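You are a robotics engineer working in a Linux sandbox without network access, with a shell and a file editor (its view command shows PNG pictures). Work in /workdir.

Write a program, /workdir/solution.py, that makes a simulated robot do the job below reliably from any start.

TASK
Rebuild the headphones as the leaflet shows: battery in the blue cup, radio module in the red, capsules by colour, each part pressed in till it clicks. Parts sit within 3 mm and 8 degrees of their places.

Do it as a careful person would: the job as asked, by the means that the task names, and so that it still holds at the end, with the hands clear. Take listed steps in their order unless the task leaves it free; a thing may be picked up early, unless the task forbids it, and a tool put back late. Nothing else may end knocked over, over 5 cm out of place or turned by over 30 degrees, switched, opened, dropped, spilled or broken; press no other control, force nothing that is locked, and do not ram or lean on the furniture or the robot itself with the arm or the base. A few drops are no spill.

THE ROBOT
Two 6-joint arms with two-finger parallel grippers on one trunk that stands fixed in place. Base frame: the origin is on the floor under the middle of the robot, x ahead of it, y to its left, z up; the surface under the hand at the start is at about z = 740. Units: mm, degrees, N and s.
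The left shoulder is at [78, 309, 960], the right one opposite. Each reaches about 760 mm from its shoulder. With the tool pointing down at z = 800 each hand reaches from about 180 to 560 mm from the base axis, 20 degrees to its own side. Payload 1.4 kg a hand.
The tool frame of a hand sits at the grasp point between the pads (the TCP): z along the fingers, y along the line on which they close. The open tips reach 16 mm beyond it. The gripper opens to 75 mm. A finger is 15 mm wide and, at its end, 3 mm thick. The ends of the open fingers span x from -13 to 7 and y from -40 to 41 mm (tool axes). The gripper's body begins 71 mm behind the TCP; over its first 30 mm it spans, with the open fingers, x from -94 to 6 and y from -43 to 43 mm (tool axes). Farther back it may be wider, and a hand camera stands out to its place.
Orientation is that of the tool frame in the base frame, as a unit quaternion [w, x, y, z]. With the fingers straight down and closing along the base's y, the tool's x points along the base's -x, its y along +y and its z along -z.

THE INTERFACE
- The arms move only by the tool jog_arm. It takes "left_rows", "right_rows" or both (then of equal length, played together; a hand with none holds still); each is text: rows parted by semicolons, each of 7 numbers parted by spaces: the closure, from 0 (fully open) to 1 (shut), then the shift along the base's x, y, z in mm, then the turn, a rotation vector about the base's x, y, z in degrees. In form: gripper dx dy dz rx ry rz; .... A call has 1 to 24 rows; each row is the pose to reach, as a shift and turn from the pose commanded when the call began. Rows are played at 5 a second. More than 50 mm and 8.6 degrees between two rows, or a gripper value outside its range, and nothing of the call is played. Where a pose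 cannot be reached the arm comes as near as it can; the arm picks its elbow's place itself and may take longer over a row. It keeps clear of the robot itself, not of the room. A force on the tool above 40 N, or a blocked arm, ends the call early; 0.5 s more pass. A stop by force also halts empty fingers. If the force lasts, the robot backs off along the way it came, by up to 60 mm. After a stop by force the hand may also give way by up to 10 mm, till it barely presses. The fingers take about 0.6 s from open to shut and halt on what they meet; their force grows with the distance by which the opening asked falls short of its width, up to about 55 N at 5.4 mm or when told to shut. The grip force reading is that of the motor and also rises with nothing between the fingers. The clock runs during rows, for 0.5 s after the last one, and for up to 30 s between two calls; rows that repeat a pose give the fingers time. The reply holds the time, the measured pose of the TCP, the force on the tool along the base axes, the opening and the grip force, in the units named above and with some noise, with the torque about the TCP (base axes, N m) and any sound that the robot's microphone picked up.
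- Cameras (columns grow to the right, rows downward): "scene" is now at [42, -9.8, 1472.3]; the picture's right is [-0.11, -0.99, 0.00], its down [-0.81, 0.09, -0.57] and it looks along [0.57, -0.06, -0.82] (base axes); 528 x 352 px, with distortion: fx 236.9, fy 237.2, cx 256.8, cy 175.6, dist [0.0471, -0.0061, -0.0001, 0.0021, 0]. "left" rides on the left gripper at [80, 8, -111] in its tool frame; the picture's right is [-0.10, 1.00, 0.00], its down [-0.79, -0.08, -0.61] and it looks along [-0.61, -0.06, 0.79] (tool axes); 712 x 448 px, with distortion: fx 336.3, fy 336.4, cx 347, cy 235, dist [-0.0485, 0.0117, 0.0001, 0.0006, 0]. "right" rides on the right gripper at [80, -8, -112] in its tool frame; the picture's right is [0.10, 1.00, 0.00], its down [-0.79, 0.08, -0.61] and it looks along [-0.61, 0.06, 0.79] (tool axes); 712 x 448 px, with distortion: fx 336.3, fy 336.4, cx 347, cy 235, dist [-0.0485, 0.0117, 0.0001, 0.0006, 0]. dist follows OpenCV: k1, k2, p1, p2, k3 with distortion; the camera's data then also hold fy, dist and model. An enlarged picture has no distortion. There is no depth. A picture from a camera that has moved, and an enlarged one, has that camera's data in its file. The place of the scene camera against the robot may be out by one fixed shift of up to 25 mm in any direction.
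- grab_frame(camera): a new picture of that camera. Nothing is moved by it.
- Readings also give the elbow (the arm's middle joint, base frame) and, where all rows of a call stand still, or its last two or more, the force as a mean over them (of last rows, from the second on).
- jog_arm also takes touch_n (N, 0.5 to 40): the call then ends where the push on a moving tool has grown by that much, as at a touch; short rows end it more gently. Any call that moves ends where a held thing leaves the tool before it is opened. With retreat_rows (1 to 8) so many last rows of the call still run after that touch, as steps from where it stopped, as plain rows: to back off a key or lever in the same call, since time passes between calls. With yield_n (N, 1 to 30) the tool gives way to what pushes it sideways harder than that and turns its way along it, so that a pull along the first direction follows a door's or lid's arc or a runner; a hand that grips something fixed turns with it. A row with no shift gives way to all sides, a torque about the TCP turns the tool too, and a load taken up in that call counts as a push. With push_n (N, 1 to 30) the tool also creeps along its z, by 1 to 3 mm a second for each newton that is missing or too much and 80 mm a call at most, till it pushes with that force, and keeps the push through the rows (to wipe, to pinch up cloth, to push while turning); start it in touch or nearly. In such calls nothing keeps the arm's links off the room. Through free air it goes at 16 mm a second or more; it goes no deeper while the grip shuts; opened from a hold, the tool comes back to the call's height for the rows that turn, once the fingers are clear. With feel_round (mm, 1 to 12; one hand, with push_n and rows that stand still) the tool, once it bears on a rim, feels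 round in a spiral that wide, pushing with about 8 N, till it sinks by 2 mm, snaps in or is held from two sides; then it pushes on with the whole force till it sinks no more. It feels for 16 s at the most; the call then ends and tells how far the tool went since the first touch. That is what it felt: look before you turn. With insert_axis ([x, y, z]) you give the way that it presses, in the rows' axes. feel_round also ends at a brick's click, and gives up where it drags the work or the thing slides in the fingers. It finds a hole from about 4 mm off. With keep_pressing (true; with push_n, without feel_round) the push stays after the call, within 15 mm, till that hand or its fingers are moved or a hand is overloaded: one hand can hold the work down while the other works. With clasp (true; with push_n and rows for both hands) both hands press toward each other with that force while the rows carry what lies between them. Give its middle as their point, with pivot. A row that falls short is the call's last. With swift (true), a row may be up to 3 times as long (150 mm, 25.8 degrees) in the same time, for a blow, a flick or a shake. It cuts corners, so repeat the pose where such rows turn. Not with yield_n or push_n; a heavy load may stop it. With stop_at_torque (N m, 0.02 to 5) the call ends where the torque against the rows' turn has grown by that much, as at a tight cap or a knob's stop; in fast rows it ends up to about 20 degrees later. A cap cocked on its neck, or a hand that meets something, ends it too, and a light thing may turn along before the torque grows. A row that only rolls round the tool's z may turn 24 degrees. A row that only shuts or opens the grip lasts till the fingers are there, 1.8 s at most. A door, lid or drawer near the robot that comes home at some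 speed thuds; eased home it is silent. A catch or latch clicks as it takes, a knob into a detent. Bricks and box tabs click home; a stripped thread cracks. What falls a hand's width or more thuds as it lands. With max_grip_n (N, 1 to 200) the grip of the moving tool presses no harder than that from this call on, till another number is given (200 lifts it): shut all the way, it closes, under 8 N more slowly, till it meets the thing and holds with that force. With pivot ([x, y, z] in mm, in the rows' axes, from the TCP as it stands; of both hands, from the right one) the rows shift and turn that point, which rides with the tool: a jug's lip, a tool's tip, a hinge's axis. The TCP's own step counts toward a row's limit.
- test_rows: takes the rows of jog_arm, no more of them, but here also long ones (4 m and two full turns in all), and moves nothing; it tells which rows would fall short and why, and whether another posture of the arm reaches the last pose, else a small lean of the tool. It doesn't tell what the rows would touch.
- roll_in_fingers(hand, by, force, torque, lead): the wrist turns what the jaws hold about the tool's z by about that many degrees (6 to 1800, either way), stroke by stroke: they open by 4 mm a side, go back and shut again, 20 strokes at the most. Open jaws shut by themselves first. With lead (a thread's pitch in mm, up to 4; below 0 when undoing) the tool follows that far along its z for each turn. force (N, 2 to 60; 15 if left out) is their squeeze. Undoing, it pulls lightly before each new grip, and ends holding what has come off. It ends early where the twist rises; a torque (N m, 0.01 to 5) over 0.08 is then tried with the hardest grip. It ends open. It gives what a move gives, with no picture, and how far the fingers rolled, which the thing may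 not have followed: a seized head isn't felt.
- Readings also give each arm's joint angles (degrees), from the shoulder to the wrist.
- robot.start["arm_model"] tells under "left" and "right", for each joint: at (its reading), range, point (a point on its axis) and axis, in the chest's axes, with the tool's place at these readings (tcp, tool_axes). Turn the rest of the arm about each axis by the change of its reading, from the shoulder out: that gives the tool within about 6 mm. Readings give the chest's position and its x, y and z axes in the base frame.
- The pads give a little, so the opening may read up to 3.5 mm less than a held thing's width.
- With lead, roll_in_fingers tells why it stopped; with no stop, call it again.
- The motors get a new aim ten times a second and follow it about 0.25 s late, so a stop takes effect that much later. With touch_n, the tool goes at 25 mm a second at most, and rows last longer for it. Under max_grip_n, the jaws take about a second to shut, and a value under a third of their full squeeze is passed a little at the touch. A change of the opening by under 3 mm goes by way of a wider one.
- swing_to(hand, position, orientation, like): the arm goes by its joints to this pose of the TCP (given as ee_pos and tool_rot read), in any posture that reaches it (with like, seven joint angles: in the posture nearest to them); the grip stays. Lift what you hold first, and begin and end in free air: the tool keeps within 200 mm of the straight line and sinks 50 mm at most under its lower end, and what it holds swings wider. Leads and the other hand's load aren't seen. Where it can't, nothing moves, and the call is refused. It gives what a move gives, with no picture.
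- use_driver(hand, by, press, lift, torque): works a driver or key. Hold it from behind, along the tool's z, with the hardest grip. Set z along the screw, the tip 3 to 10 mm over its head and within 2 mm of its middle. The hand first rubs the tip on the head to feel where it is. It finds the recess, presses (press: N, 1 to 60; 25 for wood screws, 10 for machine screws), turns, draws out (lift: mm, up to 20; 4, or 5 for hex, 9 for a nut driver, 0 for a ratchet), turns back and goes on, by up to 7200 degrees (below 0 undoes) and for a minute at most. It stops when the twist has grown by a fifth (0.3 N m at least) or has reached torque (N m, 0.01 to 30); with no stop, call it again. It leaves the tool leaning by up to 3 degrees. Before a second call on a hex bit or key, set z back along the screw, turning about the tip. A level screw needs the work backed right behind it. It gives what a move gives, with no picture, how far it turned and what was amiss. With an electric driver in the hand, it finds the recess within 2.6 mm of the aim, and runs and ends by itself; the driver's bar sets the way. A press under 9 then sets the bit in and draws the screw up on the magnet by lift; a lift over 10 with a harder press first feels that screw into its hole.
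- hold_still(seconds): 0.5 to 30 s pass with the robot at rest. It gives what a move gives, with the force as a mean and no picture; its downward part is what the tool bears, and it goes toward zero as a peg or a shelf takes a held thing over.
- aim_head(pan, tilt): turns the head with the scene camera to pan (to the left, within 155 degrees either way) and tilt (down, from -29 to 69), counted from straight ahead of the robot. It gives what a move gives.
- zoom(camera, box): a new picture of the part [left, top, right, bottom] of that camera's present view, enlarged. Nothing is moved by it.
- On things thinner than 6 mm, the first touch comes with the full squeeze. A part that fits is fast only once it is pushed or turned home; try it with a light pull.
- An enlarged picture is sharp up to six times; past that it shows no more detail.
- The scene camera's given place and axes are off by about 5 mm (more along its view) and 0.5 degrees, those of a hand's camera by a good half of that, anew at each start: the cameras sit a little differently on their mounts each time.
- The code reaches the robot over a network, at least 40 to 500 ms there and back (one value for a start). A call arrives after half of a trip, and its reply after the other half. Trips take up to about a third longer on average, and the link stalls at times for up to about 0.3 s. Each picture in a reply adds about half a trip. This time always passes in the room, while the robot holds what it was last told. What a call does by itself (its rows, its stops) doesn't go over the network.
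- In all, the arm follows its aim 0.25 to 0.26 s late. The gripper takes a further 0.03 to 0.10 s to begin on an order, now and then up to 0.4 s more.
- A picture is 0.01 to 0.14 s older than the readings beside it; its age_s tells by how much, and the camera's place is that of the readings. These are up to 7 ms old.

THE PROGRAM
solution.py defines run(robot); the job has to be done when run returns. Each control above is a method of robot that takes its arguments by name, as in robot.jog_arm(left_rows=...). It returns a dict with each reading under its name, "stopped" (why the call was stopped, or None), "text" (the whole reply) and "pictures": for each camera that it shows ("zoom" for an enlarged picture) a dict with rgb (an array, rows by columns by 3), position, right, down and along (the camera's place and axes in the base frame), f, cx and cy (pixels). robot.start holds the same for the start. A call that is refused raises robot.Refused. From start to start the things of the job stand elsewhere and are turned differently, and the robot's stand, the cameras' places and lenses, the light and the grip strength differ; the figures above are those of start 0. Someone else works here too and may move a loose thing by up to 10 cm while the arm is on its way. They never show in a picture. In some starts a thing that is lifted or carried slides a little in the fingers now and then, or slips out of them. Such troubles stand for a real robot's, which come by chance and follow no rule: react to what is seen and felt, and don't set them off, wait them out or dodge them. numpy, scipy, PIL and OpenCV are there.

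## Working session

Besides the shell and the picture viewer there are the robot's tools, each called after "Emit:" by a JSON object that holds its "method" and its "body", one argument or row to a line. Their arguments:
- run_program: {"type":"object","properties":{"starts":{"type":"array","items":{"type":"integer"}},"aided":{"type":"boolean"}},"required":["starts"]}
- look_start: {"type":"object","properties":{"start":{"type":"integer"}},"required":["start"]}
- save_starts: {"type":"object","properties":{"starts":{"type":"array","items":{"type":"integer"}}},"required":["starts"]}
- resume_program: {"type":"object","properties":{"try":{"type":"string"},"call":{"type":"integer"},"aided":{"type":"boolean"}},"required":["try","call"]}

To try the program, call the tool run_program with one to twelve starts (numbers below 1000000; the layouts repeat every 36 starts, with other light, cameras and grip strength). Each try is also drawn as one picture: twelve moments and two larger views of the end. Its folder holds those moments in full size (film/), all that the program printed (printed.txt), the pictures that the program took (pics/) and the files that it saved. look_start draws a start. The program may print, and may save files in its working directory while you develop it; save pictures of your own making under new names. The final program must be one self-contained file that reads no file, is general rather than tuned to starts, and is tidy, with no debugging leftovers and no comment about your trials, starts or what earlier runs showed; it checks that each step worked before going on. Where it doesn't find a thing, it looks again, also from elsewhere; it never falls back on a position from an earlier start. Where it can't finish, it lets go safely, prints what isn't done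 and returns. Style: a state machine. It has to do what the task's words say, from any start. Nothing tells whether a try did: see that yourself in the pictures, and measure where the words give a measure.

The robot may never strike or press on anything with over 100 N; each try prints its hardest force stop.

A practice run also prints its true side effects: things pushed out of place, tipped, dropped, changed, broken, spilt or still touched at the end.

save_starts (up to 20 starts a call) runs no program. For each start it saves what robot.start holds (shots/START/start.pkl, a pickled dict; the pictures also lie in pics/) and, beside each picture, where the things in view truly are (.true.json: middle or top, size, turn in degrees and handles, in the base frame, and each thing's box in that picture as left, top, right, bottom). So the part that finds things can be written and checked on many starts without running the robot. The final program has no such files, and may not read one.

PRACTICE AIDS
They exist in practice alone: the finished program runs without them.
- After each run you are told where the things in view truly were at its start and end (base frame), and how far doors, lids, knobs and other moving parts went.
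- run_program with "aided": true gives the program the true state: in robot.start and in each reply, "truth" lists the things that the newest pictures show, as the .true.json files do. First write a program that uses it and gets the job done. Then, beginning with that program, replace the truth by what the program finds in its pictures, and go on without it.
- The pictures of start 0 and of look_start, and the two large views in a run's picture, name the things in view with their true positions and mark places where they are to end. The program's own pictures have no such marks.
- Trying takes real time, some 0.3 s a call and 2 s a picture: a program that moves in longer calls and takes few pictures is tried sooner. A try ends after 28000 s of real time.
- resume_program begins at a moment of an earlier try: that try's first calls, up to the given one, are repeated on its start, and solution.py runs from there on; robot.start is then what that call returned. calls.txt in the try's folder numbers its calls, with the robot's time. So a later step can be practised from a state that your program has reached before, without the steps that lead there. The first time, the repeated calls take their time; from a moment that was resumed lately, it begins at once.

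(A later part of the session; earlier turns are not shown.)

```bash
cd /workdir; ls; wc -l src/*.py dev/*.py; cat solution.py | head -30
```

```text
a.png
b.png
dev
pics
runs
shots
solution.py
src
src_bak1
start0
   106 src/a_head.py
    99 src/b_shapes.py
   239 src/c_vision.py
   330 src/d_arm.py
   307 src/e_things.py
   242 src/f_plan.py
   357 src/g_job.py
    31 dev/brief.py
    42 dev/c1.py
    47 dev/devjob.py
    50 dev/devlog.py
    47 dev/e1.py
    11 dev/e2.py
    55 dev/e3.py
    13 dev/e4.py
    13 dev/e5.py
    22 dev/e6.py
    17 dev/e7.py
    23 dev/e8.py
     5 dev/ed.py
    22 dev/f1.py
    35 dev/f2.py
    25 dev/g1.py
   140 dev/g2.py
     9 dev/g3.py
    69 dev/geo.py
    33 dev/h1.py
    15 dev/k1.py
    25 dev/k2.py
    14 dev/l2.py
    42 dev/lay.py
    84 dev/lib.py
     3 dev/load.py
    12 dev/mont.py
    18 dev/off.py
   201 dev/p.py
    25 dev/p1.py
    17 dev/s1.py
    16 dev/s2.py
    15 dev/sv.py
    25 dev/x1.py
    12 dev/y1.py
  2913 total
def run(robot):
    r=robot.jog_arm(left_rows="0 0 0 -20 0 0 8;0 0 0 -30 0 0 16"); print(r['text'][:900]); print(list(r))
    r=robot.grab_frame(camera='left'); print(list(r)); print(r['text'][:500])
    r=robot.hold_still(seconds=0.5); print({k:v for k,v in r.items() if k.startswith('left')})
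```

```bash
cd /workdir; cat src/a_head.py src/d_arm.py
```

```text
"""Rebuilds the cordless headphones in the order of the leaflet.

Units are mm, degrees and N. Poses are 4 x 4 matrices. The pose of a thing has its origin in the
middle of its foot; that of the frame lies between the cups, x towards the red cup and y towards
the band.
"""
import re
from dataclasses import dataclass, field
from itertools import product

import cv2
import numpy as np
from scipy.linalg import block_diag
from scipy.spatial.transform import Rotation

TABLE = 740.0
UP = np.array([0.0, 0.0, 1.0])


# ---------------------------------------------------------------------------- poses

def pose(shift=(0, 0, 0), turn=(0, 0, 0)):
    """The pose with this position and rotation vector."""
    matrix = np.eye(4)
    matrix[:3, :3] = cv2.Rodrigues(np.radians(np.asarray(turn, float)))[0]
    matrix[:3, 3] = shift
    return matrix


def flat(x, y, yaw=0.0, z=TABLE):
    return pose((x, y, z), (0, 0, yaw))


def twist(matrix):
    """Position and rotation vector of a pose."""
    turn = Rotation.from_matrix(matrix[:3, :3]).as_rotvec(degrees=True)
    return np.concatenate([matrix[:3, 3], turn])


def inverse(matrix):
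    result = np.eye(4)
    result[:3, :3] = matrix[:3, :3].T
    result[:3, 3] = -matrix[:3, 3] @ matrix[:3, :3]
    return result


def apply(matrix, points):
    """Points under a pose. A stack of poses gives a stack of results."""
    points = np.asarray(points, float)
    shift = matrix[..., :3, 3] if points.ndim == 1 or matrix.ndim == 2 else matrix[..., None, :3, 3]
    return points @ np.swapaxes(matrix[..., :3, :3], -1, -2) + shift


def raised(matrix, height):
    return pose((0, 0, height)) @ matrix


def nudged(matrix, step):
    """The pose shifted, and turned about its own origin, along the outer axes."""
    result = pose(turn=step[3:]) @ matrix
    result[:3, 3] = matrix[:3, 3] + step[:3]
    return result


def gap(start, end):
    """The step for which nudged(start, step) is end."""
    step = twist(end @ inverse(start))
    step[:3] = end[:3, 3] - start[:3, 3]
    return step


def carried(lever):
    """Turns a small step at one point into the same step at a point that lies lever from it."""
    matrix = np.eye(6)
    matrix[:3, 3:] = np.radians(np.cross(np.eye(3), lever)).T
    return matrix


def in_axes(matrix):
    """Turns a small step along the outer axes into one along the axes of the pose."""
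    return np.kron(np.eye(2), matrix[:3, :3].T)


def yaw_of(matrix):
    return np.degrees(np.arctan2(matrix[1, 0], matrix[0, 0]))


def tilt_of(matrix):
    return np.degrees(np.arccos(np.clip(matrix[2, 2], -1, 1)))


def wrapped(angle, period=360.0):
    return (angle + period / 2) % period - period / 2


def norm(vectors):
    return np.linalg.norm(vectors, axis=-1)


def dot(first, second):
    return (first * second).sum(-1)


def unit(vectors):
    return vectors / np.maximum(norm(vectors), 1e-9)[..., None]



# ---------------------------------------------------------------------------- the robot

SIDES = {"left": 1, "right": -1}
UPPER_ARM, FOREARM, FOREARM_BEND, WRIST_LINK = 264.0, 252.2, 13.77, 74.0
WRIST = np.array([-44.0, 0.0, -166.3])
FULL_OPENING, TIP = 75.0, 16.0
TRAVEL_HEIGHT = TABLE + 115
MOST_ROWS = 24


def shoulder(side):
    return np.array([60.0, 300.0 * SIDES[side], 960.0])


def tool_pose(position, yaw, pitch=0.0, roll=0.0):
    """Fingers down and closing across the direction yaw, their tips swung that way by pitch."""
    return pose(position, (0, 0, yaw)) @ pose(turn=(0, -pitch, 0)) @ pose(turn=(roll, 0, 0)) @ pose(turn=(0, 180, 0))


class Posture:
    """The angles and axes of the six joints that put the tool at a pose, or at each of a stack."""

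    def __init__(self, side, tool):
        base, wrist, along = shoulder(side), apply(tool, WRIST), tool[..., :3, 2]
        outward = unit((wrist - base) * (1, 1, 0))
        across = np.cross(UP, outward)

        def heading(angle):
            return np.sin(angle)[..., None] * outward + np.cos(angle)[..., None] * UP

        pitch = np.arctan2(dot(along, outward), -along[..., 2])
        ahead = heading(np.pi / 2 - pitch)
        root, knuckle = base + 20 * outward, wrist + WRIST_LINK * heading(-pitch)
        self.span = norm(knuckle - root)
        span = np.clip(self.span, 50, UPPER_ARM + FOREARM - 0.5)
        lift = (np.arctan2(dot(knuckle - root, outward), knuckle[..., 2] - root[..., 2])
                - np.arccos((UPPER_ARM ** 2 + span ** 2 - FOREARM ** 2) / (2 * UPPER_ARM * span)))
        bend = (np.arccos((span ** 2 - UPPER_ARM ** 2 - FOREARM ** 2) / (2 * UPPER_ARM * FOREARM))
                + np.radians(FOREARM_BEND))
        self.angles = np.degrees([np.arctan2(outward[..., 1], outward[..., 0]), lift, bend,
                                  np.pi - pitch - lift - bend, np.arcsin(dot(along, across)),
                                  np.arctan2(-dot(tool[..., :3, 1], ahead), -dot(tool[..., :3, 0], ahead))])
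        self.points = [base, root, root + UPPER_ARM * heading(lift), knuckle, wrist, wrist]
        self.axes = [UP, across, across, across, -ahead, along]

    def motions(self, point):
        """The step of the tool at the point for one degree of each joint."""
        return np.vstack([np.radians(np.cross(self.axes, point - np.array(self.points))).T, np.transpose(self.axes)])

    def strain(self):
        """0 for an easy posture, growing towards the joints' limits, and infinite past them."""
        bend, wrist, roll = self.angles[2], self.angles[3], abs(self.angles[5])
        near = [(self.span - 470) / 38, (bend - 135) / 27, (wrist - 70) / 15, (roll - 60) / 51]
        worst = np.clip(np.max(near, 0), 0, None)
        return np.where(worst < 1, 2 * worst ** 2, np.inf)


def finger_bodies(opening):
    """Convex pieces that contain the fingers and the gripper's body, in the tool's frame."""
    levels = ((TIP, -7, 3), (-10, -24, 7), (-40, -44, 19), (-71, -75, 36))
    rings = [np.array([(x, opening / 2 + y, z) for x in (back, 7) for y in (0, thickness)])
             for z, back, thickness in levels]
    fingers = [np.vstack(pair) * (1, sign, 1) for pair in zip(rings, rings[1:]) for sign in (1, -1)]
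    return fingers + [np.array([(x, y, z) for x in (-94, 6) for y in (-60, 60) for z in (-68, -80)])]


FINGERS = Shape([line(np.multiply(start, (1, sign, 1)), np.multiply(end, (1, sign, 1)),
                      np.multiply(outward, (1, sign, 1)), "dark", count)
                 for sign in (1, -1) for start, end, outward, count in (
                     ((6, 40.32, 13), (6, 43.36, -4), (0, 1, 0), 16),
                     ((6, 44.54, -12), (6, 53.69, -34), (0, 1, 0), 16),
                     ((-10.66, 37.5, 8), (-34.84, 37.5, -28), (-1, 0, 1), 24),
                     ((4.59, 38.2, 15.5), (4.59, 39.4, 15.5), (1, 0, 1), 4))])


class Belief:
    """One Kalman filter for the errors of the arms and cameras and for the places of the things."""

    def __init__(self):
        self.mean, self.covariance = np.zeros(0), np.zeros((0, 0))

    def add(self, spreads):
        slots = len(self.mean) + np.arange(len(spreads))
        self.mean = np.pad(self.mean, (0, len(slots)))
        self.covariance = np.pad(self.covariance, (0, len(slots)))
        self.loosen(slots, spreads)
        return slots

    def loosen(self, slots, spreads, keep=1.0):
        self.mean[slots] *= keep
        self.covariance[slots] *= keep
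        self.covariance[:, slots] *= keep
        self.covariance[slots, slots] += np.square(spreads)

    def spread(self, slots, gradient):
        return gradient @ self.covariance[np.ix_(slots, slots)] @ gradient.T

    def update(self, slots, gradient, information, pull):
        """Takes in a measurement of gradient @ errors[slots], given in information form."""
        shared = self.covariance[:, slots] @ gradient.T
        gain = shared @ np.linalg.inv(np.eye(6) + information @ self.spread(slots, gradient))
        self.mean += gain @ pull
        self.covariance -= gain @ information @ shared.T
        self.covariance = (self.covariance + self.covariance.T) / 2


class Link:
    """The robot, with a count of the catches that its microphone heard take, less those that gave."""

    def __init__(self, robot):
        self.robot, self.start, self.clicks = robot, robot.start, 0

    def call(self, control, **arguments):
        reply = getattr(self.robot, control)(**arguments)
        for sound in re.findall(r"snap|click|pop", reply["text"].partition("heard:")[2]):
            self.clicks += -1 if sound == "pop" else 1
        return reply

    def picture(self, camera):
        return self.call("grab_frame", camera=camera)["pictures"][camera]

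    def enlarged(self, camera, low, high):
        return self.call("zoom", camera=camera, box=np.round([*low, *high]).tolist())["pictures"]["zoom"]


class Head:
    """The scene camera."""

    def __init__(self, link, belief):
        self.link, self.belief = link, belief
        self.slots = belief.add([14] * 3 + [0.6] * 3)
        self.read = np.eye(4)

    def camera(self):
        """Its true pose, and how that depends on its errors."""
        return nudged(self.read, self.belief.mean[self.slots]), np.eye(6)

    def shoot(self):
        """The whole view, and enlarged pieces of the table in front of the robot."""
        picture = self.link.picture("scene")
        self.read, balance = camera_pose(picture), white_balance(picture["rgb"])
        views = [View(picture, balance)]
        corners = [(x, y, TABLE) for x in (200, 820) for y in (-380, 380)]
        pixels = np.clip(views[0].project(apply(inverse(self.read), corners)), 0, views[0].size - 1)
        low, high = pixels.min(0), pixels.max(0)
        for tile in np.ndindex(2, 2):
            start = low + (high - low) * tile * 0.48
            views.append(View(self.link.enlarged("scene", start, start + (high - low) * 0.52), balance))
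        return Shot(views)


class Arm:
    """An arm with its hand and camera. Poses handed to it are true ones, not readings.

    Its errors, six of each: base, joint zeros, sag under the hand's weight, backlash, tool,
    a jitter of the joints that is new with every move, and a rest that changes from place to place.
    """
    SAG = np.array([0, 0.03, 0, 0.32, 0.4, 0])
    BACKLASH = np.array([0.18, 0, 0, 0, 0, 0])
    SPREADS = np.array([[10, 6, 5, 0.5, 0.8, 0.1], [0.7, 1.0, 1.0, 2.8, 2.0, 2.5], [0, 0.03, 0.05, 0.15, 0.15, 0],
                        [0.08, 0.02, 0.02, 0.03, 0.08, 0.1], [1.5, 1.5, 1.5, 0.3, 0.3, 0.3],
                        [0.07, 0.02, 0.02, 0.03, 0.03, 0.05], [0.4, 0.4, 0.4, 0.12, 0.12, 0.12]])

    def __init__(self, link, side, belief):
        self.link, self.side, self.belief = link, side, belief
        self.slots = belief.add(self.SPREADS.ravel())
        self.closure, self.slack = 0.0, np.zeros(6)
        self.read = self.aim = self.pose_in(link.start)
        self.opening = link.start[side + "_opening"]
        self.given_mount = self.mount = inverse(self.read) @ camera_pose(link.start["pictures"][side])
        self.parked = False

    def pose_in(self, reply):
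        quaternion = np.roll(reply[self.side + "_tool_rot"], -1)
        return pose(reply[self.side + "_ee_pos"], Rotation.from_quat(quaternion).as_rotvec(degrees=True))

    def note(self, reply):
        """Takes in the readings of a reply."""
        read, self.opening = self.pose_in(reply), reply[self.side + "_opening"]
        step = gap(self.read, read)
        swing = Posture(self.side, read).angles - Posture(self.side, self.read).angles
        self.slack = np.clip(self.slack - swing / self.BACKLASH[0], -1, 1)
        for row, way in ((-2, 3), (-1, 250)):
            keep = np.exp(-(norm(step[:3]) + 4 * norm(step[3:])) / way)
            self.belief.loosen(self.slots.reshape(-1, 6)[row], self.SPREADS[row] * np.sqrt(1 - keep ** 2), keep)
        self.read = read

    def truly(self, read):
        """The true pose of the tool at this reading, and how it depends on the arm's errors."""
        base, zeros, sags, lashes, tool_error, jitter, rest = self.belief.mean[self.slots].reshape(-1, 6)
        posture = Posture(self.side, read)
        load = -posture.motions(apply(read, (0, 0, -100)))[2]
        turns = zeros + (self.SAG + sags) * load + (self.BACKLASH + lashes) * self.slack + jitter
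        joints = [(shoulder(self.side), base)] + [
            (point, (0, 0, 0, *(axis * turn))) for point, axis, turn in zip(posture.points, posture.axes, turns)]
        tool = read @ pose(tool_error[:3], tool_error[3:])
        for point, step in reversed(joints):
            tool = pose(point + step[:3], step[3:]) @ pose(-point) @ tool
        motions = posture.motions(read[:3, 3])
        return nudged(tool, rest), np.hstack([carried(read[:3, 3] - shoulder(self.side)), motions, motions * load,
                                              motions * self.slack, in_axes(tool).T, motions, np.eye(6)])

    @property
    def tool(self):
        return self.truly(self.read)[0]

    def reading_for(self, target):
        read = target
        for _ in range(3):
            read = nudged(read, gap(self.truly(read)[0], target))
        return read

    def camera(self):
        tool, gradient = self.truly(self.read)
        return tool @ self.mount, carried(tool[:3, :3] @ self.mount[:3, 3]) @ gradient

    def shoot(self, detail=None):
        """The whole view, and an enlarged piece around the point detail."""
        self.note(self.link.call("hold_still", seconds=0.5))
        picture = self.link.picture(self.side)
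        balance = white_balance(picture["rgb"])
        views = [View(picture, balance)]
        if detail is not None:
            half = views[0].size / 6
            middle = np.clip(views[0].project(apply(inverse(self.camera()[0]), detail)), half, views[0].size - half - 1)
            views.append(View(self.link.enlarged(self.side, middle - half, middle + half), balance))
        return Shot(views, [apply(inverse(self.mount), body) for body in finger_bodies(self.opening)])

    def measure_mount(self, shot):
        """Finds how the camera sits on the hand from the outline of the open fingers."""
        bare, given = Shot(shot.views), inverse(self.given_mount)
        spread = np.diag([3.0] * 3 + [0.3] * 3) ** 2
        fit = max((bare.fit(FINGERS, bare.slide(FINGERS, given @ pose((0, 0, z)), 9)[1], given, spread)
                   for z in (-6, -2, 2, 6)), key=lambda fit: fit.count)
        if fit.share > 0.6:
            self.mount = inverse(fit.pose)
        return fit.share > 0.6

    def play(self, aims, pace=(35, 7.5)):
        """Plays aims (in the readings' terms) at so many mm and degrees a row. False if it falls short."""
        rows = []
        for start, end in zip([self.aim] + aims, aims):
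            step = gap(start, end)
            count = int(max(norm(step[:3]) / pace[0], norm(step[3:]) / pace[1])) + 1
            rows += [nudged(start, step * (i + 1) / count) for i in range(count)]
        rows, later = rows[:MOST_ROWS], rows[MOST_ROWS:]
        text = ";".join(" ".join(f"{x:.3f}" for x in (self.closure, *gap(self.aim, row))) for row in rows)
        reply = self.link.call("jog_arm", **{self.side + "_rows": text})
        self.note(reply)
        self.parked = False
        short = "out of reach" in reply["text"]
        self.aim = self.read if reply["stopped"] or short else rows[-1]
        miss = gap(self.aim, rows[-1])
        if reply["stopped"] or norm(miss[:3]) > 30 or norm(miss[3:]) > 10:
            return False
        return self.play(later, pace) if later else not short

    @property
    def lag(self):
        """How far the tool stands above its aim. The soft joints press in proportion to it."""
        return self.read[2, 3] - self.aim[2, 3]

    def set_opening(self, opening):
        self.closure = float(np.clip(1 - opening / FULL_OPENING, 0, 1))
        self.play([self.aim] * 3)

    def shift(self, step, pace=2.5):
        """Moves the aim by a small step."""
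        return self.play([nudged(self.aim, np.asarray(step, float))], (pace, pace / 3))

    def go(self, target, pace=8):
        """Moves in a straight line."""
        return self.play([self.reading_for(target)], (pace, pace / 3))

    def stir(self, radius):
        """Circles round the aim in a narrowing spiral, which also frees the joints from their friction."""
        turns = np.linspace(radius, 0, 18) * np.exp(1j * np.arange(18))
        return self.play([pose((turn.real, turn.imag, 0)) @ self.aim for turn in turns])

    def settle(self, target, aside=2.0, above=2.5):
        """Moves to a near target, and puts right what the soft joints fall short by. Returns the rest."""
        for gain in (1.0, 0.7, 0.7, 0.7):
            rest = gap(self.tool, target)
            off_level = abs(rest[2]) > above
            if norm(rest[:2]) < aside and norm(rest[3:]) < 1 and not off_level:
                break
            if not self.shift(gain * rest * (1, 1, off_level, 1, 1, 1), 4):
                break
        return gap(self.tool, target)

    def route(self, start, end, height):
        """Poses from over start to over end, swung round the shoulder with the TCP at least so high."""
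        base = shoulder(self.side)

        def polar(tool):
            offset = tool[:3, 3] - base
            bearing = np.degrees(np.arctan2(offset[1], offset[0]))
            yaw, pitch, roll = Rotation.from_matrix(tool[:3, :3] * (-1, 1, -1)).as_euler("ZYX", degrees=True)
            return np.array([bearing, norm(offset[:2]), max(tool[2, 3], height), wrapped(yaw - bearing), -pitch, roll])

        first, last = polar(start), polar(end)
        count = int(max(norm(end[:3, 3] - start[:3, 3]) / 28, abs(last - first)[[0, 3, 4, 5]].sum() / 7)) + 2
        poses = []
        for bearing, radius, z, turn, pitch, roll in np.linspace(first, last, count):
            outward = np.array([np.cos(np.radians(bearing)), np.sin(np.radians(bearing)), 0])
            tool = tool_pose(base * (1, 1, 0) + radius * outward + z * UP, bearing + turn, pitch, roll)
            for _ in range(30):
                posture = Posture(self.side, tool)
                if posture.span < 511 and posture.angles[3] < 86.5:
                    break
                tool = pose(-3 * outward) @ tool
            poses.append(tool)
        return poses

    def travel(self, target, height=TRAVEL_HEIGHT):
        """Rises to the height, swings over the target and comes down to it."""
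        target = self.reading_for(target)
        height += self.read[2, 3] - self.tool[2, 3]
        route = self.route(self.aim, target, height)
        down = [nudged(target, gap(target, route[-1]) * share) for share in (0.5, 0.2, 0.05, 0)]
        arrived = self.play([nudged(self.aim, gap(self.aim, route[0]) / 3)] + route + down)
        self.aim = self.read
        return arrived

    def park(self):
        sign = SIDES[self.side]
        if not self.parked:
            self.parked = self.travel(tool_pose((250, 520 * sign, 940), 45 * sign), TABLE + 170)
```

```bash
cd /workdir; cat src/g_job.py
```

```text
# ---------------------------------------------------------------------------- the job

VANTAGE = pose((45, 0, -105))
GRIPPED = np.array([1.5, 0.7, 0.5, 0.7, 0.7, 1.5])
STAYED = np.array([0.2, 0.1, 0.1, 0.1, 0.2, 0.2])
SLID = np.array([6.0, 1.0, 4.0, 1.0, 10.0, 2.0])
TOUCHED = np.array([2.0, 2.0, 0, 0, 0, 1.5])
SET_DOWN = np.array([6, 6, 0.05, 0.05, 0.05, 6])
PLANS_PER_STEP, LOOKS_PER_GRIP, PRESSES_PER_GRIP = 16, 18, 3


class Job:
    """The state machine. Each state is a method that returns the next state, or None at the end."""

    def __init__(self, robot):
        self.link, self.belief = Link(robot), Belief()
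        self.head = Head(self.link, self.belief)
        self.arms = {side: Arm(self.link, side, self.belief) for side in SIDES}
        self.world = World(self.belief)
        self.planner = Planner(self.world)
        self.steps = [step for stage in STAGES for step in stage]
        self.arm = self.move = self.held = self.target = None
        self.plans = self.looks = self.presses = self.clicks_before = 0
        self.surveyed = False

    # ------------------------------------------------------------------------ helpers

    def use(self, side):
        """Makes one arm the working one, with the other out of the way."""
        for arm in self.arms.values():
            if arm.side != side:
                arm.park()
        self.arm = self.arms[side]

    def survey(self):
        for arm in self.arms.values():
            arm.park()
        self.world.survey(self.head, self.head.shoot())

    def view(self, point, sides=tuple(SIDES), yaws=None, turn=0, detail=None):
        """Takes a hand's picture of a point on the table, along one of the yaws or turn off the arm's line."""
        options = []
        for side in sides:
            line_of_arm = np.degrees(np.arctan2(*(point - shoulder(side))[1::-1]))
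            for yaw, pitch, back in product(yaws or [line_of_arm + turn], (5, 15, 25), (0, 40, 80, 120)):
                tool = tool_pose(point, yaw, pitch) @ VANTAGE @ pose((back, 0, 0))
                tool[2, 3] = max(tool[2, 3], TABLE + 100)
                options.append((reach_costs(side, tool) + pitch / 25 + back / 40, side, tool))
        cost, side, tool = min(options, key=lambda option: option[0])
        if not np.isfinite(cost):
            return None
        self.use(side)
        self.arm.closure = 0.0
        self.arm.travel(tool)
        return self.arm.shoot(detail)

    def missing(self):
        """The thing that the next step needs and that is not found, or None."""
        parts = [part for part in self.world.parts if part.kind is self.steps[0].kind]
        if not self.world.frame.found:
            return self.world.frame
        return None if any(part.found for part in parts) else parts[0]

    def see_held(self, shot, spreads=STAYED):
        """Checks how the part sits in the fingers, finds it anew if it slid, and hides what is behind it."""
        kind, expected = self.move.thing.kind, inverse(self.arm.mount) @ self.held
        axes = in_axes(self.held) @ carried(self.held[:3, 3] - (0, 0, TIP - 5))
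        near, far = (axes @ np.diag(each ** 2) @ axes.T for each in (spreads, SLID))
        fit = shot.best_fit(kind.shape, [expected], 3 * spreads[0], expected, near)
        if not fit.good(0.7, 12):
            steps = self.world.random.multivariate_normal(np.zeros(6), far, 30)
            other = shot.best_fit(kind.shape, [expected @ pose(step[:3], step[3:]) for step in steps], 9, expected, far)
            if other.score > fit.score + 0.15:
                fit = other
        if fit.good(0.5, 12):
            self.held = self.arm.mount @ fit.pose
            shot.covers.append(apply(fit.pose, kind.hull()))
        return fit.good(0.5, 12)

    def holding(self):
        return -5 < self.arm.opening - self.move.width < 4

    def clicked(self):
        return self.link.clicks > self.clicks_before

    def destination(self, frame):
        """The tool's pose that puts the held part at its goal, with the frame at this pose."""
        move = self.move
        goal = frame @ move.goal if move.step else move.goal
        if not move.thing.kind.period:
            goal = goal @ pose(turn=(0, 0, -yaw_of(inverse(move.hold @ self.held))))
        return goal @ inverse(self.held)

    def let_go(self):
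        """Opens the fingers, still bearing down a little, and takes them straight up."""
        arm = self.arm
        if arm.lag > 14:
            arm.shift((0, 0, arm.lag - 12, 0, 0, 0), 8)
        arm.set_opening(max(arm.opening, self.move.width + PLAY))
        arm.go(raised(arm.tool, HOVER), 10)
        self.held = None

    def press_down(self):
        """Lowers the tool to its target, feels round if it is held up, and presses till the part clicks."""
        arm, spirals = self.arm, [3.5, 5.0, 5.0, 6.5]
        self.belief.loosen(self.world.frame.slots, TOUCHED)
        for _ in range(40):
            rest = gap(arm.tool, self.target)
            if self.clicked() or arm.lag > 40:
                break
            if arm.lag > 10 and rest[2] < -0.5 and spirals:
                moved = arm.shift([*rest[:2], 0, 0, 0, 0]) and (self.clicked() or arm.stir(spirals.pop(0)))
            else:
                moved = arm.shift([*(0.6 * rest[:2] * (arm.lag < 6)), -max(2, arm.lag / 3), 0, 0, 0])
            if not moved:
                break

    # ------------------------------------------------------------------------ states: finding

    def set_up(self):
        """Finds the things with the scene camera."""
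        for pan, tilt in ((0, 57), (20, 50), (-20, 50)):
            self.link.call("aim_head", pan=pan, tilt=tilt)
            self.survey()
            if self.world.frame.found:
                self.world.mark_ground()
                return self.calibrate
        return self.give_up

    def calibrate(self):
        """Each hand looks at the frame from three sides, which shows the errors of its arm."""
        world = self.world
        for side in SIDES:
            measured = False
            for turn in (0, 45, -45):
                shot = self.view(apply(world.frame.pose, (0, 40, 15)), [side], turn=turn)
                if shot:
                    measured = measured or self.arm.measure_mount(shot)
                    world.confirm(self.arm, shot, world.frame)
                    world.glance(self.arm, shot, world.frame)
        return self.plan

    def plan(self):
        if not self.steps:
            return self.finish
        self.plans += 1
        if self.plans > PLANS_PER_STEP:
            return self.give_up
        if self.missing():
            return self.scan if self.surveyed else self.hunt
        if self.steps[0].kind is CUSHION and not self.world.parts[0].oriented:
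            return self.find_slot
        self.move = self.planner.next_move(self.steps)
        return self.approach if self.move else self.hunt

    def hunt(self):
        """Looks over the whole table with the scene camera."""
        self.survey()
        self.surveyed = True
        return self.plan

    def scan(self):
        """Looks for the missing thing with the hands' cameras: where it was last, then all over the table."""
        world, thing = self.world, self.missing()
        last = thing.pose[:2, 3]
        grid = np.array(list(product(range(280, 760, 130), range(-260, 261, 130))), float)
        grid = grid[depth_in(world.ground, grid) > -30]
        self.surveyed = False
        for spot, turn in [(last, 0), (last, 45)] + [(spot, 0) for spot in grid[np.argsort(norm(grid - last))]]:
            shot = self.view(np.append(spot, TABLE + 15), turn=turn)
            if shot and world.search(self.arm, shot, thing, spot, 130):
                break
        return self.plan

    def find_slot(self):
        """Looks at an end of the cushion to learn on which side its slot lies."""
        cushion = self.world.parts[0]
        middle, yaw = apply(cushion.pose, (0, 0, 13)), yaw_of(cushion.pose)
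        shot = self.view(middle, yaws=[yaw + turn for turn in (0, 180, 20, -20, 160, -160)], detail=middle)
        if shot and self.world.look(self.arm, shot, cushion):
            self.world.orient(self.arm, shot, cushion)
        return self.plan

    # ------------------------------------------------------------------------ states: taking

    def approach(self):
        """Brings the open hand over the thing, and from there just over its top."""
        move, thing = self.move, self.move.thing
        self.use(move.side)
        arm, planned = self.arm, thing.pose
        arm.closure = 1 - (move.width + PLAY) / FULL_OPENING
        arm.travel(raised(planned @ move.hold, HOVER))
        for low in (True, False):
            shot = arm.shoot()
            if not self.world.look(arm, shot, thing):
                return self.plan
            self.surveyed = False
            self.world.glance(arm, shot, thing)
            moved = gap(planned, thing.pose)
            if norm(moved[:2]) > 15 or abs(moved[5]) > 10:
                return self.plan
            if low:
                arm.go(raised(thing.pose @ move.hold, 23))
        return self.grasp

    def grasp(self):
        """Lowers the fingers round the thing, or into it, and shuts them."""
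        arm, move = self.arm, self.move
        grip = move.thing.pose @ move.hold
        rest = arm.settle(grip)
        if norm(rest[:2]) < 4 and abs(rest[2]) < 5:
            arm.set_opening(0)
            if self.holding():
                self.held = inverse(move.hold)
                self.held[[0, 2], 3] = (inverse(arm.tool) @ move.thing.pose)[[0, 2], 3]
                self.looks, self.presses, self.clicks_before = 0, 0, self.link.clicks
                return self.drag if move.thing is self.world.frame or not move.width else self.lift
        self.planner.failures[move.side].append(grip)
        self.let_go()
        return self.plan

    def drag(self):
        """Slides the thing over the table."""
        arm, move, world = self.arm, self.move, self.world
        middle = pose((0, 56, 0))
        path = between(move.thing.pose @ middle, move.goal @ middle) @ inverse(middle)
        touched = min(world.done, key=lambda step: norm(step.seat[:3, 3] - move.hold[:3, 3]), default=None)
        arm.play([arm.reading_for(raised(place @ move.hold, -2 if move.width else 0)) for place in path], (8, 2.5))
        move.thing.put(level(arm.tool @ self.held), SET_DOWN)
        self.let_go()
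        if self.link.clicks < self.clicks_before and touched:
            world.part_from(touched)
            self.steps.insert(0, touched)
        return self.review

    def review(self):
        """Looks where the thing that was let go has come to lie."""
        self.world.look(self.arm, self.arm.shoot(), self.move.thing)
        return self.plan

    def lift(self):
        """Lifts the part a little, and looks how it sits in the fingers."""
        self.move.thing.found = False
        self.arm.go(raised(self.arm.tool, 20), 6)
        if not self.holding():
            return self.recover
        return self.carry if self.see_held(self.arm.shoot(), GRIPPED) else self.put_back

    def carry(self):
        """Takes the part over its goal, just clear of the others."""
        height = self.world.obstacles()[:, 3].max(initial=TABLE + 26) + 16
        self.target = self.destination(self.world.frame.pose)
        above = raised(self.target, height - (self.target @ self.held)[2, 3])
        self.arm.travel(above, above[2, 3])
        if not self.holding():
            return self.recover
        return self.align if self.move.step else self.set_down

    # ------------------------------------------------------------------------ states: placing

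    def align(self):
        """Brings the part just over its seat, as the hand's camera sees both."""
        arm, world, frame = self.arm, self.world, self.world.frame
        if not self.holding():
            return self.recover
        self.looks += 1
        shot = arm.shoot()
        if self.looks > LOOKS_PER_GRIP or not (self.see_held(shot) and world.look(arm, shot, frame)):
            return self.put_back
        self.target = self.destination(arm.tool @ arm.mount @ frame.sighting)
        above = raised(self.target, self.move.thing.kind.entry + 5)
        rest = gap(arm.tool, above)
        if norm(rest[:2]) < 2.5 and abs(rest[2]) < 4 and norm(rest[3:]) < 1.5:
            return self.insert
        if norm(rest[:2]) > 15 or norm(rest[3:]) > 6:
            return self.carry if np.isfinite(reach_costs(arm.side, above)) else self.put_back
        if norm(rest[:2]) > 5:
            arm.shift(rest * (1, 1, 0, 1, 1, 1), 8)
        else:
            arm.settle(above, 1.5)
        return self.align

    def insert(self):
        """Presses the part in. If it does not click, it is lifted and aimed anew."""
        arm = self.arm
        self.press_down()
        self.presses += 1
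        if self.clicked():
            self.let_go()
            return self.inspect
        if not self.holding():
            return self.recover
        arm.play([arm.read], (8, 3))
        arm.go(raised(self.target, self.move.thing.kind.entry + 8), 4)
        return self.align if self.presses < PRESSES_PER_GRIP else self.put_back

    def inspect(self):
        """Checks that the part has not come out again, and that it is not seen off its place."""
        arm, world, part, frame = self.arm, self.world, self.move.thing, self.world.frame
        part.put(frame.pose @ self.move.goal, ON_SEAT)
        shot = arm.shoot()
        seen = world.confirm(arm, shot, part)
        shot.covers.append(apply(world.expect(arm, part)[0], part.kind.hull()))
        off = np.zeros(6)
        if world.confirm(arm, shot, frame) and seen:
            off = twist(inverse(frame.sighting @ self.move.goal) @ part.sighting)
        self.off = off
        if self.clicked() and norm(off[:3]) < 3 and norm(off[3:]) < 8:
            world.join(self.steps.pop(0), part)
            self.plans = 0
        return self.plan

    def put_back(self):
        """Gives up this grip, and lays the part on the table to take it anew."""
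        if not self.holding():
            return self.recover
        self.planner.failures[self.move.side].append(self.destination(self.world.frame.pose))
        self.move = self.planner.lay_aside(self.move)
        return self.carry

    def set_down(self):
        arm = self.arm
        arm.go(raised(self.target, 8), 6)
        arm.settle(raised(self.target, -2))
        self.move.thing.put(level(arm.tool @ self.held), SET_DOWN)
        self.let_go()
        return self.review

    def recover(self):
        """The part has left the fingers, and is looked for under the hand."""
        thing = self.move.thing
        thing.put(level(self.arm.tool @ self.held), ON_TABLE)
        thing.found = thing.oriented = False
        self.let_go()
        self.surveyed = True
        return self.plan

    # ------------------------------------------------------------------------ states: ending

    def finish(self):
        for arm in self.arms.values():
            arm.park()
        print("The headphones are rebuilt.")

    def give_up(self):
        for arm in self.arms.values():
            arm.park()
        print("Not done:", ", ".join(step.kind.name for step in self.steps))


def run(robot):
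    job = Job(robot)
    state = job.set_up
    while state:
        state = state()
```

```bash
cd /workdir; cat src/b_shapes.py src/c_vision.py
```

```text
# ---------------------------------------------------------------------------- shapes

@dataclass
class Shape:
    """What a camera can see of a thing.

    edges: (points, tangents, outward directions, colour on the inner side)
    bodies: (corners of a convex body, its colour), seen by their outline
    tubes: (x, y, inner radius, outer radius, bottom, top), which hide what lies behind them
    """
    edges: list = field(default_factory=list)
    bodies: list = field(default_factory=list)
    tubes: list = field(default_factory=list)

    def __add__(self, other):
        return Shape(self.edges + other.edges, self.bodies + other.bodies, self.tubes + other.tubes)

    def moved(self, x, y, z):
        shift = np.array([x, y, z], float)
        return Shape([(points + shift, *rest) for points, *rest in self.edges],
                     [(corners + shift, colour) for corners, colour in self.bodies],
                     [(a + x, b + y, inner, outer, low + z, high + z)
                      for a, b, inner, outer, low, high in self.tubes])

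    def hidden(self, points, eye):
        """Which of the points a tube hides from the eye."""
        result = np.zeros(len(points), bool)
        slope = (eye[:2] - points[:, :2]) / np.maximum(eye[2] - points[:, 2:], 1.0)
        for x, y, inner, outer, low, high in self.tubes:
            first, last = np.maximum(low - points[:, 2], 0.4), high - points[:, 2]
            foot = points[:, :2] - (x, y)
            nearest = -(foot * slope).sum(1) / np.maximum((slope ** 2).sum(1), 1e-9)
            radii = [norm(foot + slope * rise[:, None])
                     for rise in (np.clip(nearest, first, np.maximum(first, last)), first, last)]
            result |= (last > first) & (radii[0] < outer) & (np.maximum(*radii[1:]) > inner)
        return result

    def seen_from(self, eye):
        """Points, tangents, outward directions and colours of the edges that the eye sees."""
        pieces = self.edges + [(*outline(corners, eye), colour) for corners, colour in self.bodies]
        points, tangents, outward = (np.vstack([piece[i] for piece in pieces]) for i in range(3))
        colours = np.concatenate([[piece[3]] * len(piece[0]) for piece in pieces])
        shown = ~self.hidden(points, eye)
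        return points[shown], tangents[shown], outward[shown], colours[shown]


def hull_of(points):
    return cv2.convexHull(points.astype(np.float32))[:, 0]


def depth_in(hull, points):
    """How far the points lie inside a flat convex hull."""
    sides = unit(np.roll(hull, -1, 0) - hull)
    return dot(points[..., None, :] - hull, np.column_stack([-sides[:, 1], sides[:, 0]])).min(-1)


def outline(corners, eye, count=72):
    """Evenly spread points on the outline of a convex body, with their directions."""
    ahead = unit(corners.mean(0) - eye)
    across = np.linalg.svd(ahead[None])[2][1:]
    rays = corners - eye
    drawn = 1000 * rays @ across.T / (rays @ ahead)[:, None]
    hull = cv2.convexHull(drawn.astype(np.float32), returnPoints=False)[:, 0]
    following = np.roll(hull, -1)
    lengths = norm(drawn[following] - drawn[hull])
    ends = np.cumsum(lengths)
    along = (np.arange(count) + 0.5) / count * ends[-1]
    side = np.searchsorted(ends, along)
    stretch = corners[following[side]] - corners[hull[side]]
    points = corners[following[side]] - stretch * ((ends[side] - along) / lengths[side])[:, None]
    return points, unit(stretch), unit(points - corners.mean(0))


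def circle(radius, z, colour, count=56, outward=None):
    angles = (np.arange(count) + 0.5) * 2 * np.pi / count
    radial = np.column_stack([np.cos(angles), np.sin(angles), np.zeros(count)])
    across = radial if outward is None else np.tile(np.array(outward, float), (count, 1))
    return radial * radius + (0, 0, z), np.cross((0, 0, 1), radial), across, colour


def line(start, end, outward, colour, count=6):
    start, end = np.array(start, float), np.array(end, float)
    points = start + (np.arange(count)[:, None] + 0.5) / count * (end - start)
    return points, np.tile(unit(end - start), (count, 1)), np.tile(np.array(outward, float), (count, 1)), colour


def lathe(*profile):
    """Corners of a round body, from (radius, height) pairs."""
    return np.vstack([circle(radius, z, None, 48)[0] for radius, z in profile])


def block(length, width, height, rounding):
    """Corners of a box with rounded edges."""
    steps = np.radians([0, 30, 60, 90])
    ball = np.array([(np.cos(e) * np.cos(a), np.cos(e) * np.sin(a), np.sin(e)) for e in steps for a in steps])
    corner = np.array([length, width, height]) / 2 - rounding + rounding * ball
    signs = [(a, b, c) for a in (1, -1) for b in (1, -1) for c in (1, -1)]
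    return np.vstack([corner * sign for sign in signs]) + (0, 0, height / 2)

# ---------------------------------------------------------------------------- pictures

COLOURS = {
    "red": lambda r, g, b: np.minimum(r - g, r + b - 2 * g),
    "blue": lambda r, g, b: b - g,
    "yellow": lambda r, g, b: np.minimum(r, g) - b - np.maximum(r - g, 0) / 2,
    "green": lambda r, g, b: g - np.maximum(r, b),
    "brown": lambda r, g, b: r - b,
}
CONTRAST = 0.2
BLEEDING = 0.6


class View:
    """One picture, as maps that tell how much of each colour its pixels have."""

    def __init__(self, picture, balance):
        self.rgb = cv2.GaussianBlur(picture["rgb"].astype(np.float32) * np.float32(balance), (0, 0), 0.7)
        self.size = np.array(self.rgb.shape[1::-1])
        self.focal = np.array([picture["f"], picture.get("fy", picture["f"])])
        self.centre = np.array([picture["cx"], picture["cy"]])
        self.dist = np.array(picture.get("dist", np.zeros(5)), float)
        self.maps = {}

    def project(self, points):
        xy = points[..., :2] / np.maximum(points[..., 2:], 1.0)
        k1, k2, p1, p2, k3 = self.dist
        square = np.minimum((xy ** 2).sum(-1, keepdims=True), 3.0)
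        skew = 2 * (xy @ (p2, p1))[..., None]
        radial = 1 + square * (k1 + square * (k2 + square * k3))
        return (xy * (radial + skew) + square * (p2, p1)) * self.focal + self.centre

    def contains(self, pixels, margin=4):
        return ((pixels >= margin) & (pixels <= self.size - 1 - margin)).all(-1)

    def map(self, colour):
        """'light', 'dark', one of COLOURS, or 'not' and one of these."""
        if colour not in self.maps:
            r, g, b = cv2.split(self.rgb)
            total = r + g + b + 30
            if colour == "dark" or colour.startswith("not "):
                self.maps[colour] = -self.map("light" if colour == "dark" else colour[4:])
            elif colour == "light":
                self.maps[colour] = np.sqrt(total) / 10
            else:
                self.maps[colour] = np.clip(3 * COLOURS[colour](r, g, b) / total, 0, 0.9)
        return self.maps[colour]

    def sample(self, colours, pixels):
        """For each row of pixels, the values in the map of that row's colour."""
        values = np.zeros(pixels.shape[:-1], np.float32)
        for colour in set(colours):
            rows = colours == colour
            values[rows] = cv2.remap(self.map(colour), pixels[rows].astype(np.float32), None,
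                                     cv2.INTER_LINEAR, borderMode=cv2.BORDER_REPLICATE)
        return values


@dataclass
class Fit:
    """A thing's pose in the camera, what the picture says of it, and the share of edges found."""
    pose: np.ndarray
    information: np.ndarray
    pull: np.ndarray
    share: float
    count: int

    @property
    def score(self):
        return self.share * self.count / (self.count + 15)

    def good(self, share, count=25):
        return self.share >= share and self.count >= count


class Shot:
    """The pictures that one camera took from one place, from the widest to the most enlarged."""

    def __init__(self, views, covers=()):
        self.views = views
        self.covers = list(covers)

    def covered(self, points):
        """Which points (in the camera's frame) lie behind one of the convex covers."""
        result = np.zeros(len(points), bool)
        xy = points[:, :2] / np.maximum(points[:, 2:], 1.0)
        for corners in self.covers:
            result |= depth_in(hull_of(corners[:, :2] / np.maximum(corners[:, 2:], 1.0)), xy) > -0.012
        return result

    def edges(self, shape, placed):
        """Yields, for each view, the edge points that it shows best.

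        With them come their pixels, outward normals, colours, and pixels per mm.
        """
        points, tangents, outward, colours = shape.seen_from(inverse(placed)[:3, 3])
        seen = apply(placed, points)
        left = (seen[:, 2] > 30) & ~self.covered(seen)
        for view in reversed(self.views):
            pixels = view.project(seen)
            own = left & view.contains(pixels)
            left &= ~own
            if own.any():
                along, out = (view.project(apply(placed, points[own] + 0.1 * step[own])) - pixels[own]
                              for step in (tangents, outward))
                normals = unit(along[:, ::-1] * (1, -1))
                normals *= np.sign((normals * out).sum(1))[:, None]
                yield view, points[own], pixels[own], normals, colours[own], view.focal[0] / seen[own, 2]

    def slide(self, shape, placed, reach):
        """The best score of the shape, moved by up to reach in its own plane, and its pose there."""
        steps = np.arange(-reach, reach + 0.1, 1.5)
        shifts = np.stack(np.meshgrid(steps, steps, [0.0]), -1).reshape(-1, 3)
        score, count = np.zeros(len(shifts)), 0
        for view, points, pixels, normals, colours, scale in self.edges(shape, placed):
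            per_mm = np.stack([view.project(apply(placed, points + axis)) - pixels for axis in np.eye(3)], 1)
            moved = pixels[:, None] + shifts @ per_mm
            side = (normals * np.maximum(1.6 * scale, 1.2)[:, None])[:, None]
            contrast = view.sample(colours, moved - side) - view.sample(colours, moved + side)
            score += np.tanh(contrast / CONTRAST).sum(0)
            count += len(points)
        best = np.argmax(score - 0.002 * count * norm(shifts))
        return score[best] / (count + 20), placed @ pose(shifts[best])

    def measure(self, shape, placed, reach):
        """Looks for each edge within reach: its offset, the offset's gradient, noise and strength.

        The gradient is by the pose, and by the pixels that a colour bleeds over its edge.
        """
        found = []
        for view, points, pixels, normals, colours, scale in self.edges(shape, placed):
            span = max(reach * np.median(scale), 2.0)
            steps = np.arange(-span - 1.5, span + 1.6, 0.5)
            across = (pixels[:, None] + steps[:, None] * normals[:, None]).astype(np.float32)
            drop, change = (profile[:, :-6] - profile[:, 6:] for profile in (
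                view.sample(colours, across), cv2.remap(view.rgb, across, None, cv2.INTER_LINEAR)))
            steps, rows = steps[3:-3], np.arange(len(points))
            peak = np.argmax(np.tanh(drop / (2 * CONTRAST)) * np.exp(-0.5 * (steps / span) ** 2), 1)
            strength = drop[rows, peak] / CONTRAST
            drop = dot(change, unit(change[rows, peak])[:, None])
            for _ in range(4):
                peak = np.clip(peak, 1, len(steps) - 2)
                peak += np.argmax([drop[rows, peak + k] for k in (-1, 0, 1)], 0) - 1
            inside = (peak > 0) & (peak < len(steps) - 1)
            peak = np.clip(peak, 1, len(steps) - 2)
            before, top, after = (drop[rows, peak + k] for k in (-1, 0, 1))
            offset = steps[peak] + np.clip(0.25 * (before - after) / np.minimum(before - 2 * top + after, -1e-6), -0.5, 0.5)
            bleeding = [-1 if colour.startswith(("dark", "not ")) else 1 for colour in colours]
            gradient = np.column_stack([dot(view.project(apply(placed @ small, points)) - pixels, normals) / 0.01
                                        for small in SMALL_STEPS] + [bleeding])
            noise = np.hypot(0.1, 0.25 / scale)
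            found.append((offset / scale, gradient / scale[:, None], noise, strength * inside))
        return [np.concatenate(column) for column in zip(*found)]

    def fit(self, shape, start, prior, spread):
        """Draws the shape onto its edges. spread is the covariance of the prior pose, in its own axes."""
        placed, belief = start, np.linalg.inv(block_diag(spread, BLEEDING ** 2))
        for reach in (2.5, 2.0, 1.5, 1.0, 0.7, 0.6):
            measured = self.measure(shape, placed, reach)
            if not measured:
                return Fit(prior, np.zeros((6, 6)), np.zeros(6), 0.0, 0)
            offset, gradient, noise, strength = measured
            trust = np.clip(2 * strength - 0.3, 0, 1) / (4 * noise ** 2)
            off_prior, step = np.append(twist(inverse(prior) @ placed), 0), np.zeros(7)
            for _ in range(4):
                rest = offset - gradient @ step
                weight = trust / (1 + (rest / np.hypot(noise, 0.3 * reach)) ** 2) ** 2
                information = gradient.T @ (gradient * weight[:, None])
                step = np.linalg.solve(information + belief, gradient.T @ (weight * offset) - belief @ off_prior)
            placed = placed @ pose(step[:3], step[3:6])
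        rest = offset - gradient @ step
        good = (abs(rest) < 0.2 + 2 * noise) & (strength > 0.25)
        information = information[:6, :6] - np.outer(information[:6, 6], information[6, :6]) / (information + belief)[6, 6]
        return Fit(placed, information, gradient[:, :6].T @ (weight * rest), good.mean(), int(good.sum()))

    def best_fit(self, shape, starts, reach, prior, spread):
        """The best fit from the likeliest of the starts. Without a prior, each start is its own."""
        slid = sorted((self.slide(shape, start, reach) for start in starts), key=lambda found: -found[0])
        fits = []
        for _, start in slid[:3]:
            fit = self.fit(shape, start, start if prior is None else prior, spread)
            if 0.25 < fit.share < 0.8:
                again = self.slide(shape, fit.pose, 3)[1]
                fits.append(self.fit(shape, again, again if prior is None else prior, spread))
            fits.append(fit)
        return max(fits, key=lambda fit: fit.score)

    def shows(self, placed):
        """Whether the origin of a pose in the camera is in plain view."""
        point = placed[None, :3, 3]
        return point[0, 2] > 30 and self.views[0].contains(self.views[0].project(point), 20)[0] and not self.covered(point)[0]

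    def spots(self, camera, mark, middle, reach):
        """Places on the table within reach of middle where a ring-shaped mark shows, best first."""
        colour, height, inner, outer, beyond = mark
        steps = np.arange(-reach - 60, reach + 60.1, 2.0)
        grid = np.stack(np.meshgrid(middle[0] + steps, middle[1] + steps, [TABLE + height]), -1)[:, :, 0]
        seen = apply(inverse(camera), grid)
        plan, shown = np.zeros(grid.shape[:2], np.float32), np.zeros(grid.shape[:2], bool)
        for view in self.views:
            pixels = view.project(seen).astype(np.float32)
            own = view.contains(pixels, 1) & (seen[..., 2] > 30)
            plan[own] = cv2.remap(view.map(colour), pixels, None, cv2.INTER_LINEAR)[own]
            shown |= own
        if not shown.any():
            return []
        plan[~shown] = np.median(plan[shown])
        radius = 2.0 * np.hypot(*np.mgrid[-31:32, -31:32])
        zones = [(radius >= inner) & (radius <= outer), (radius > beyond) & (radius < beyond + 9)]
        if inner > 0:
            zones.append((radius < inner - 2) & (radius > inner - 11))
        means = [cv2.filter2D(plan, -1, zone.astype(np.float32) / zone.sum()) for zone in zones]
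        around = cv2.filter2D(plan ** 2, -1, zones[1].astype(np.float32) / zones[1].sum()) - means[1] ** 2
        score = means[0] - np.max(means[1:], 0) - 0.5 * np.sqrt(abs(around))
        peaks = (score >= cv2.dilate(score, np.ones((9, 9)))) & (score > 0) & shown
        peaks &= norm(grid[..., :2] - middle[:2]) <= reach
        return grid[peaks][np.argsort(-score[peaks])][:, :2]


SMALL_STEPS = [pose(step[:3], step[3:]) for step in 0.01 * np.eye(6)]


def camera_pose(picture):
    """Where the readings put the camera of this picture."""
    matrix = np.eye(4)
    axes = np.column_stack([picture[name] for name in ("right", "down", "along")])
    matrix[:3, :3] = Rotation.from_matrix(axes).as_matrix()
    matrix[:3, 3] = picture["position"]
    return matrix


def white_balance(rgb):
    """Gains that make the table, the commonest grey of a picture, a middle grey."""
    pixels = rgb[::4, ::4].reshape(-1, 3).astype(float)
    level = pixels.mean(1)
    grey = (level > 55) & (level < 215) & (np.ptp(pixels, axis=1) < 0.35 * level)
    return 125 / np.median(pixels[grey] if grey.sum() > 100 else pixels + 1, axis=0)
```

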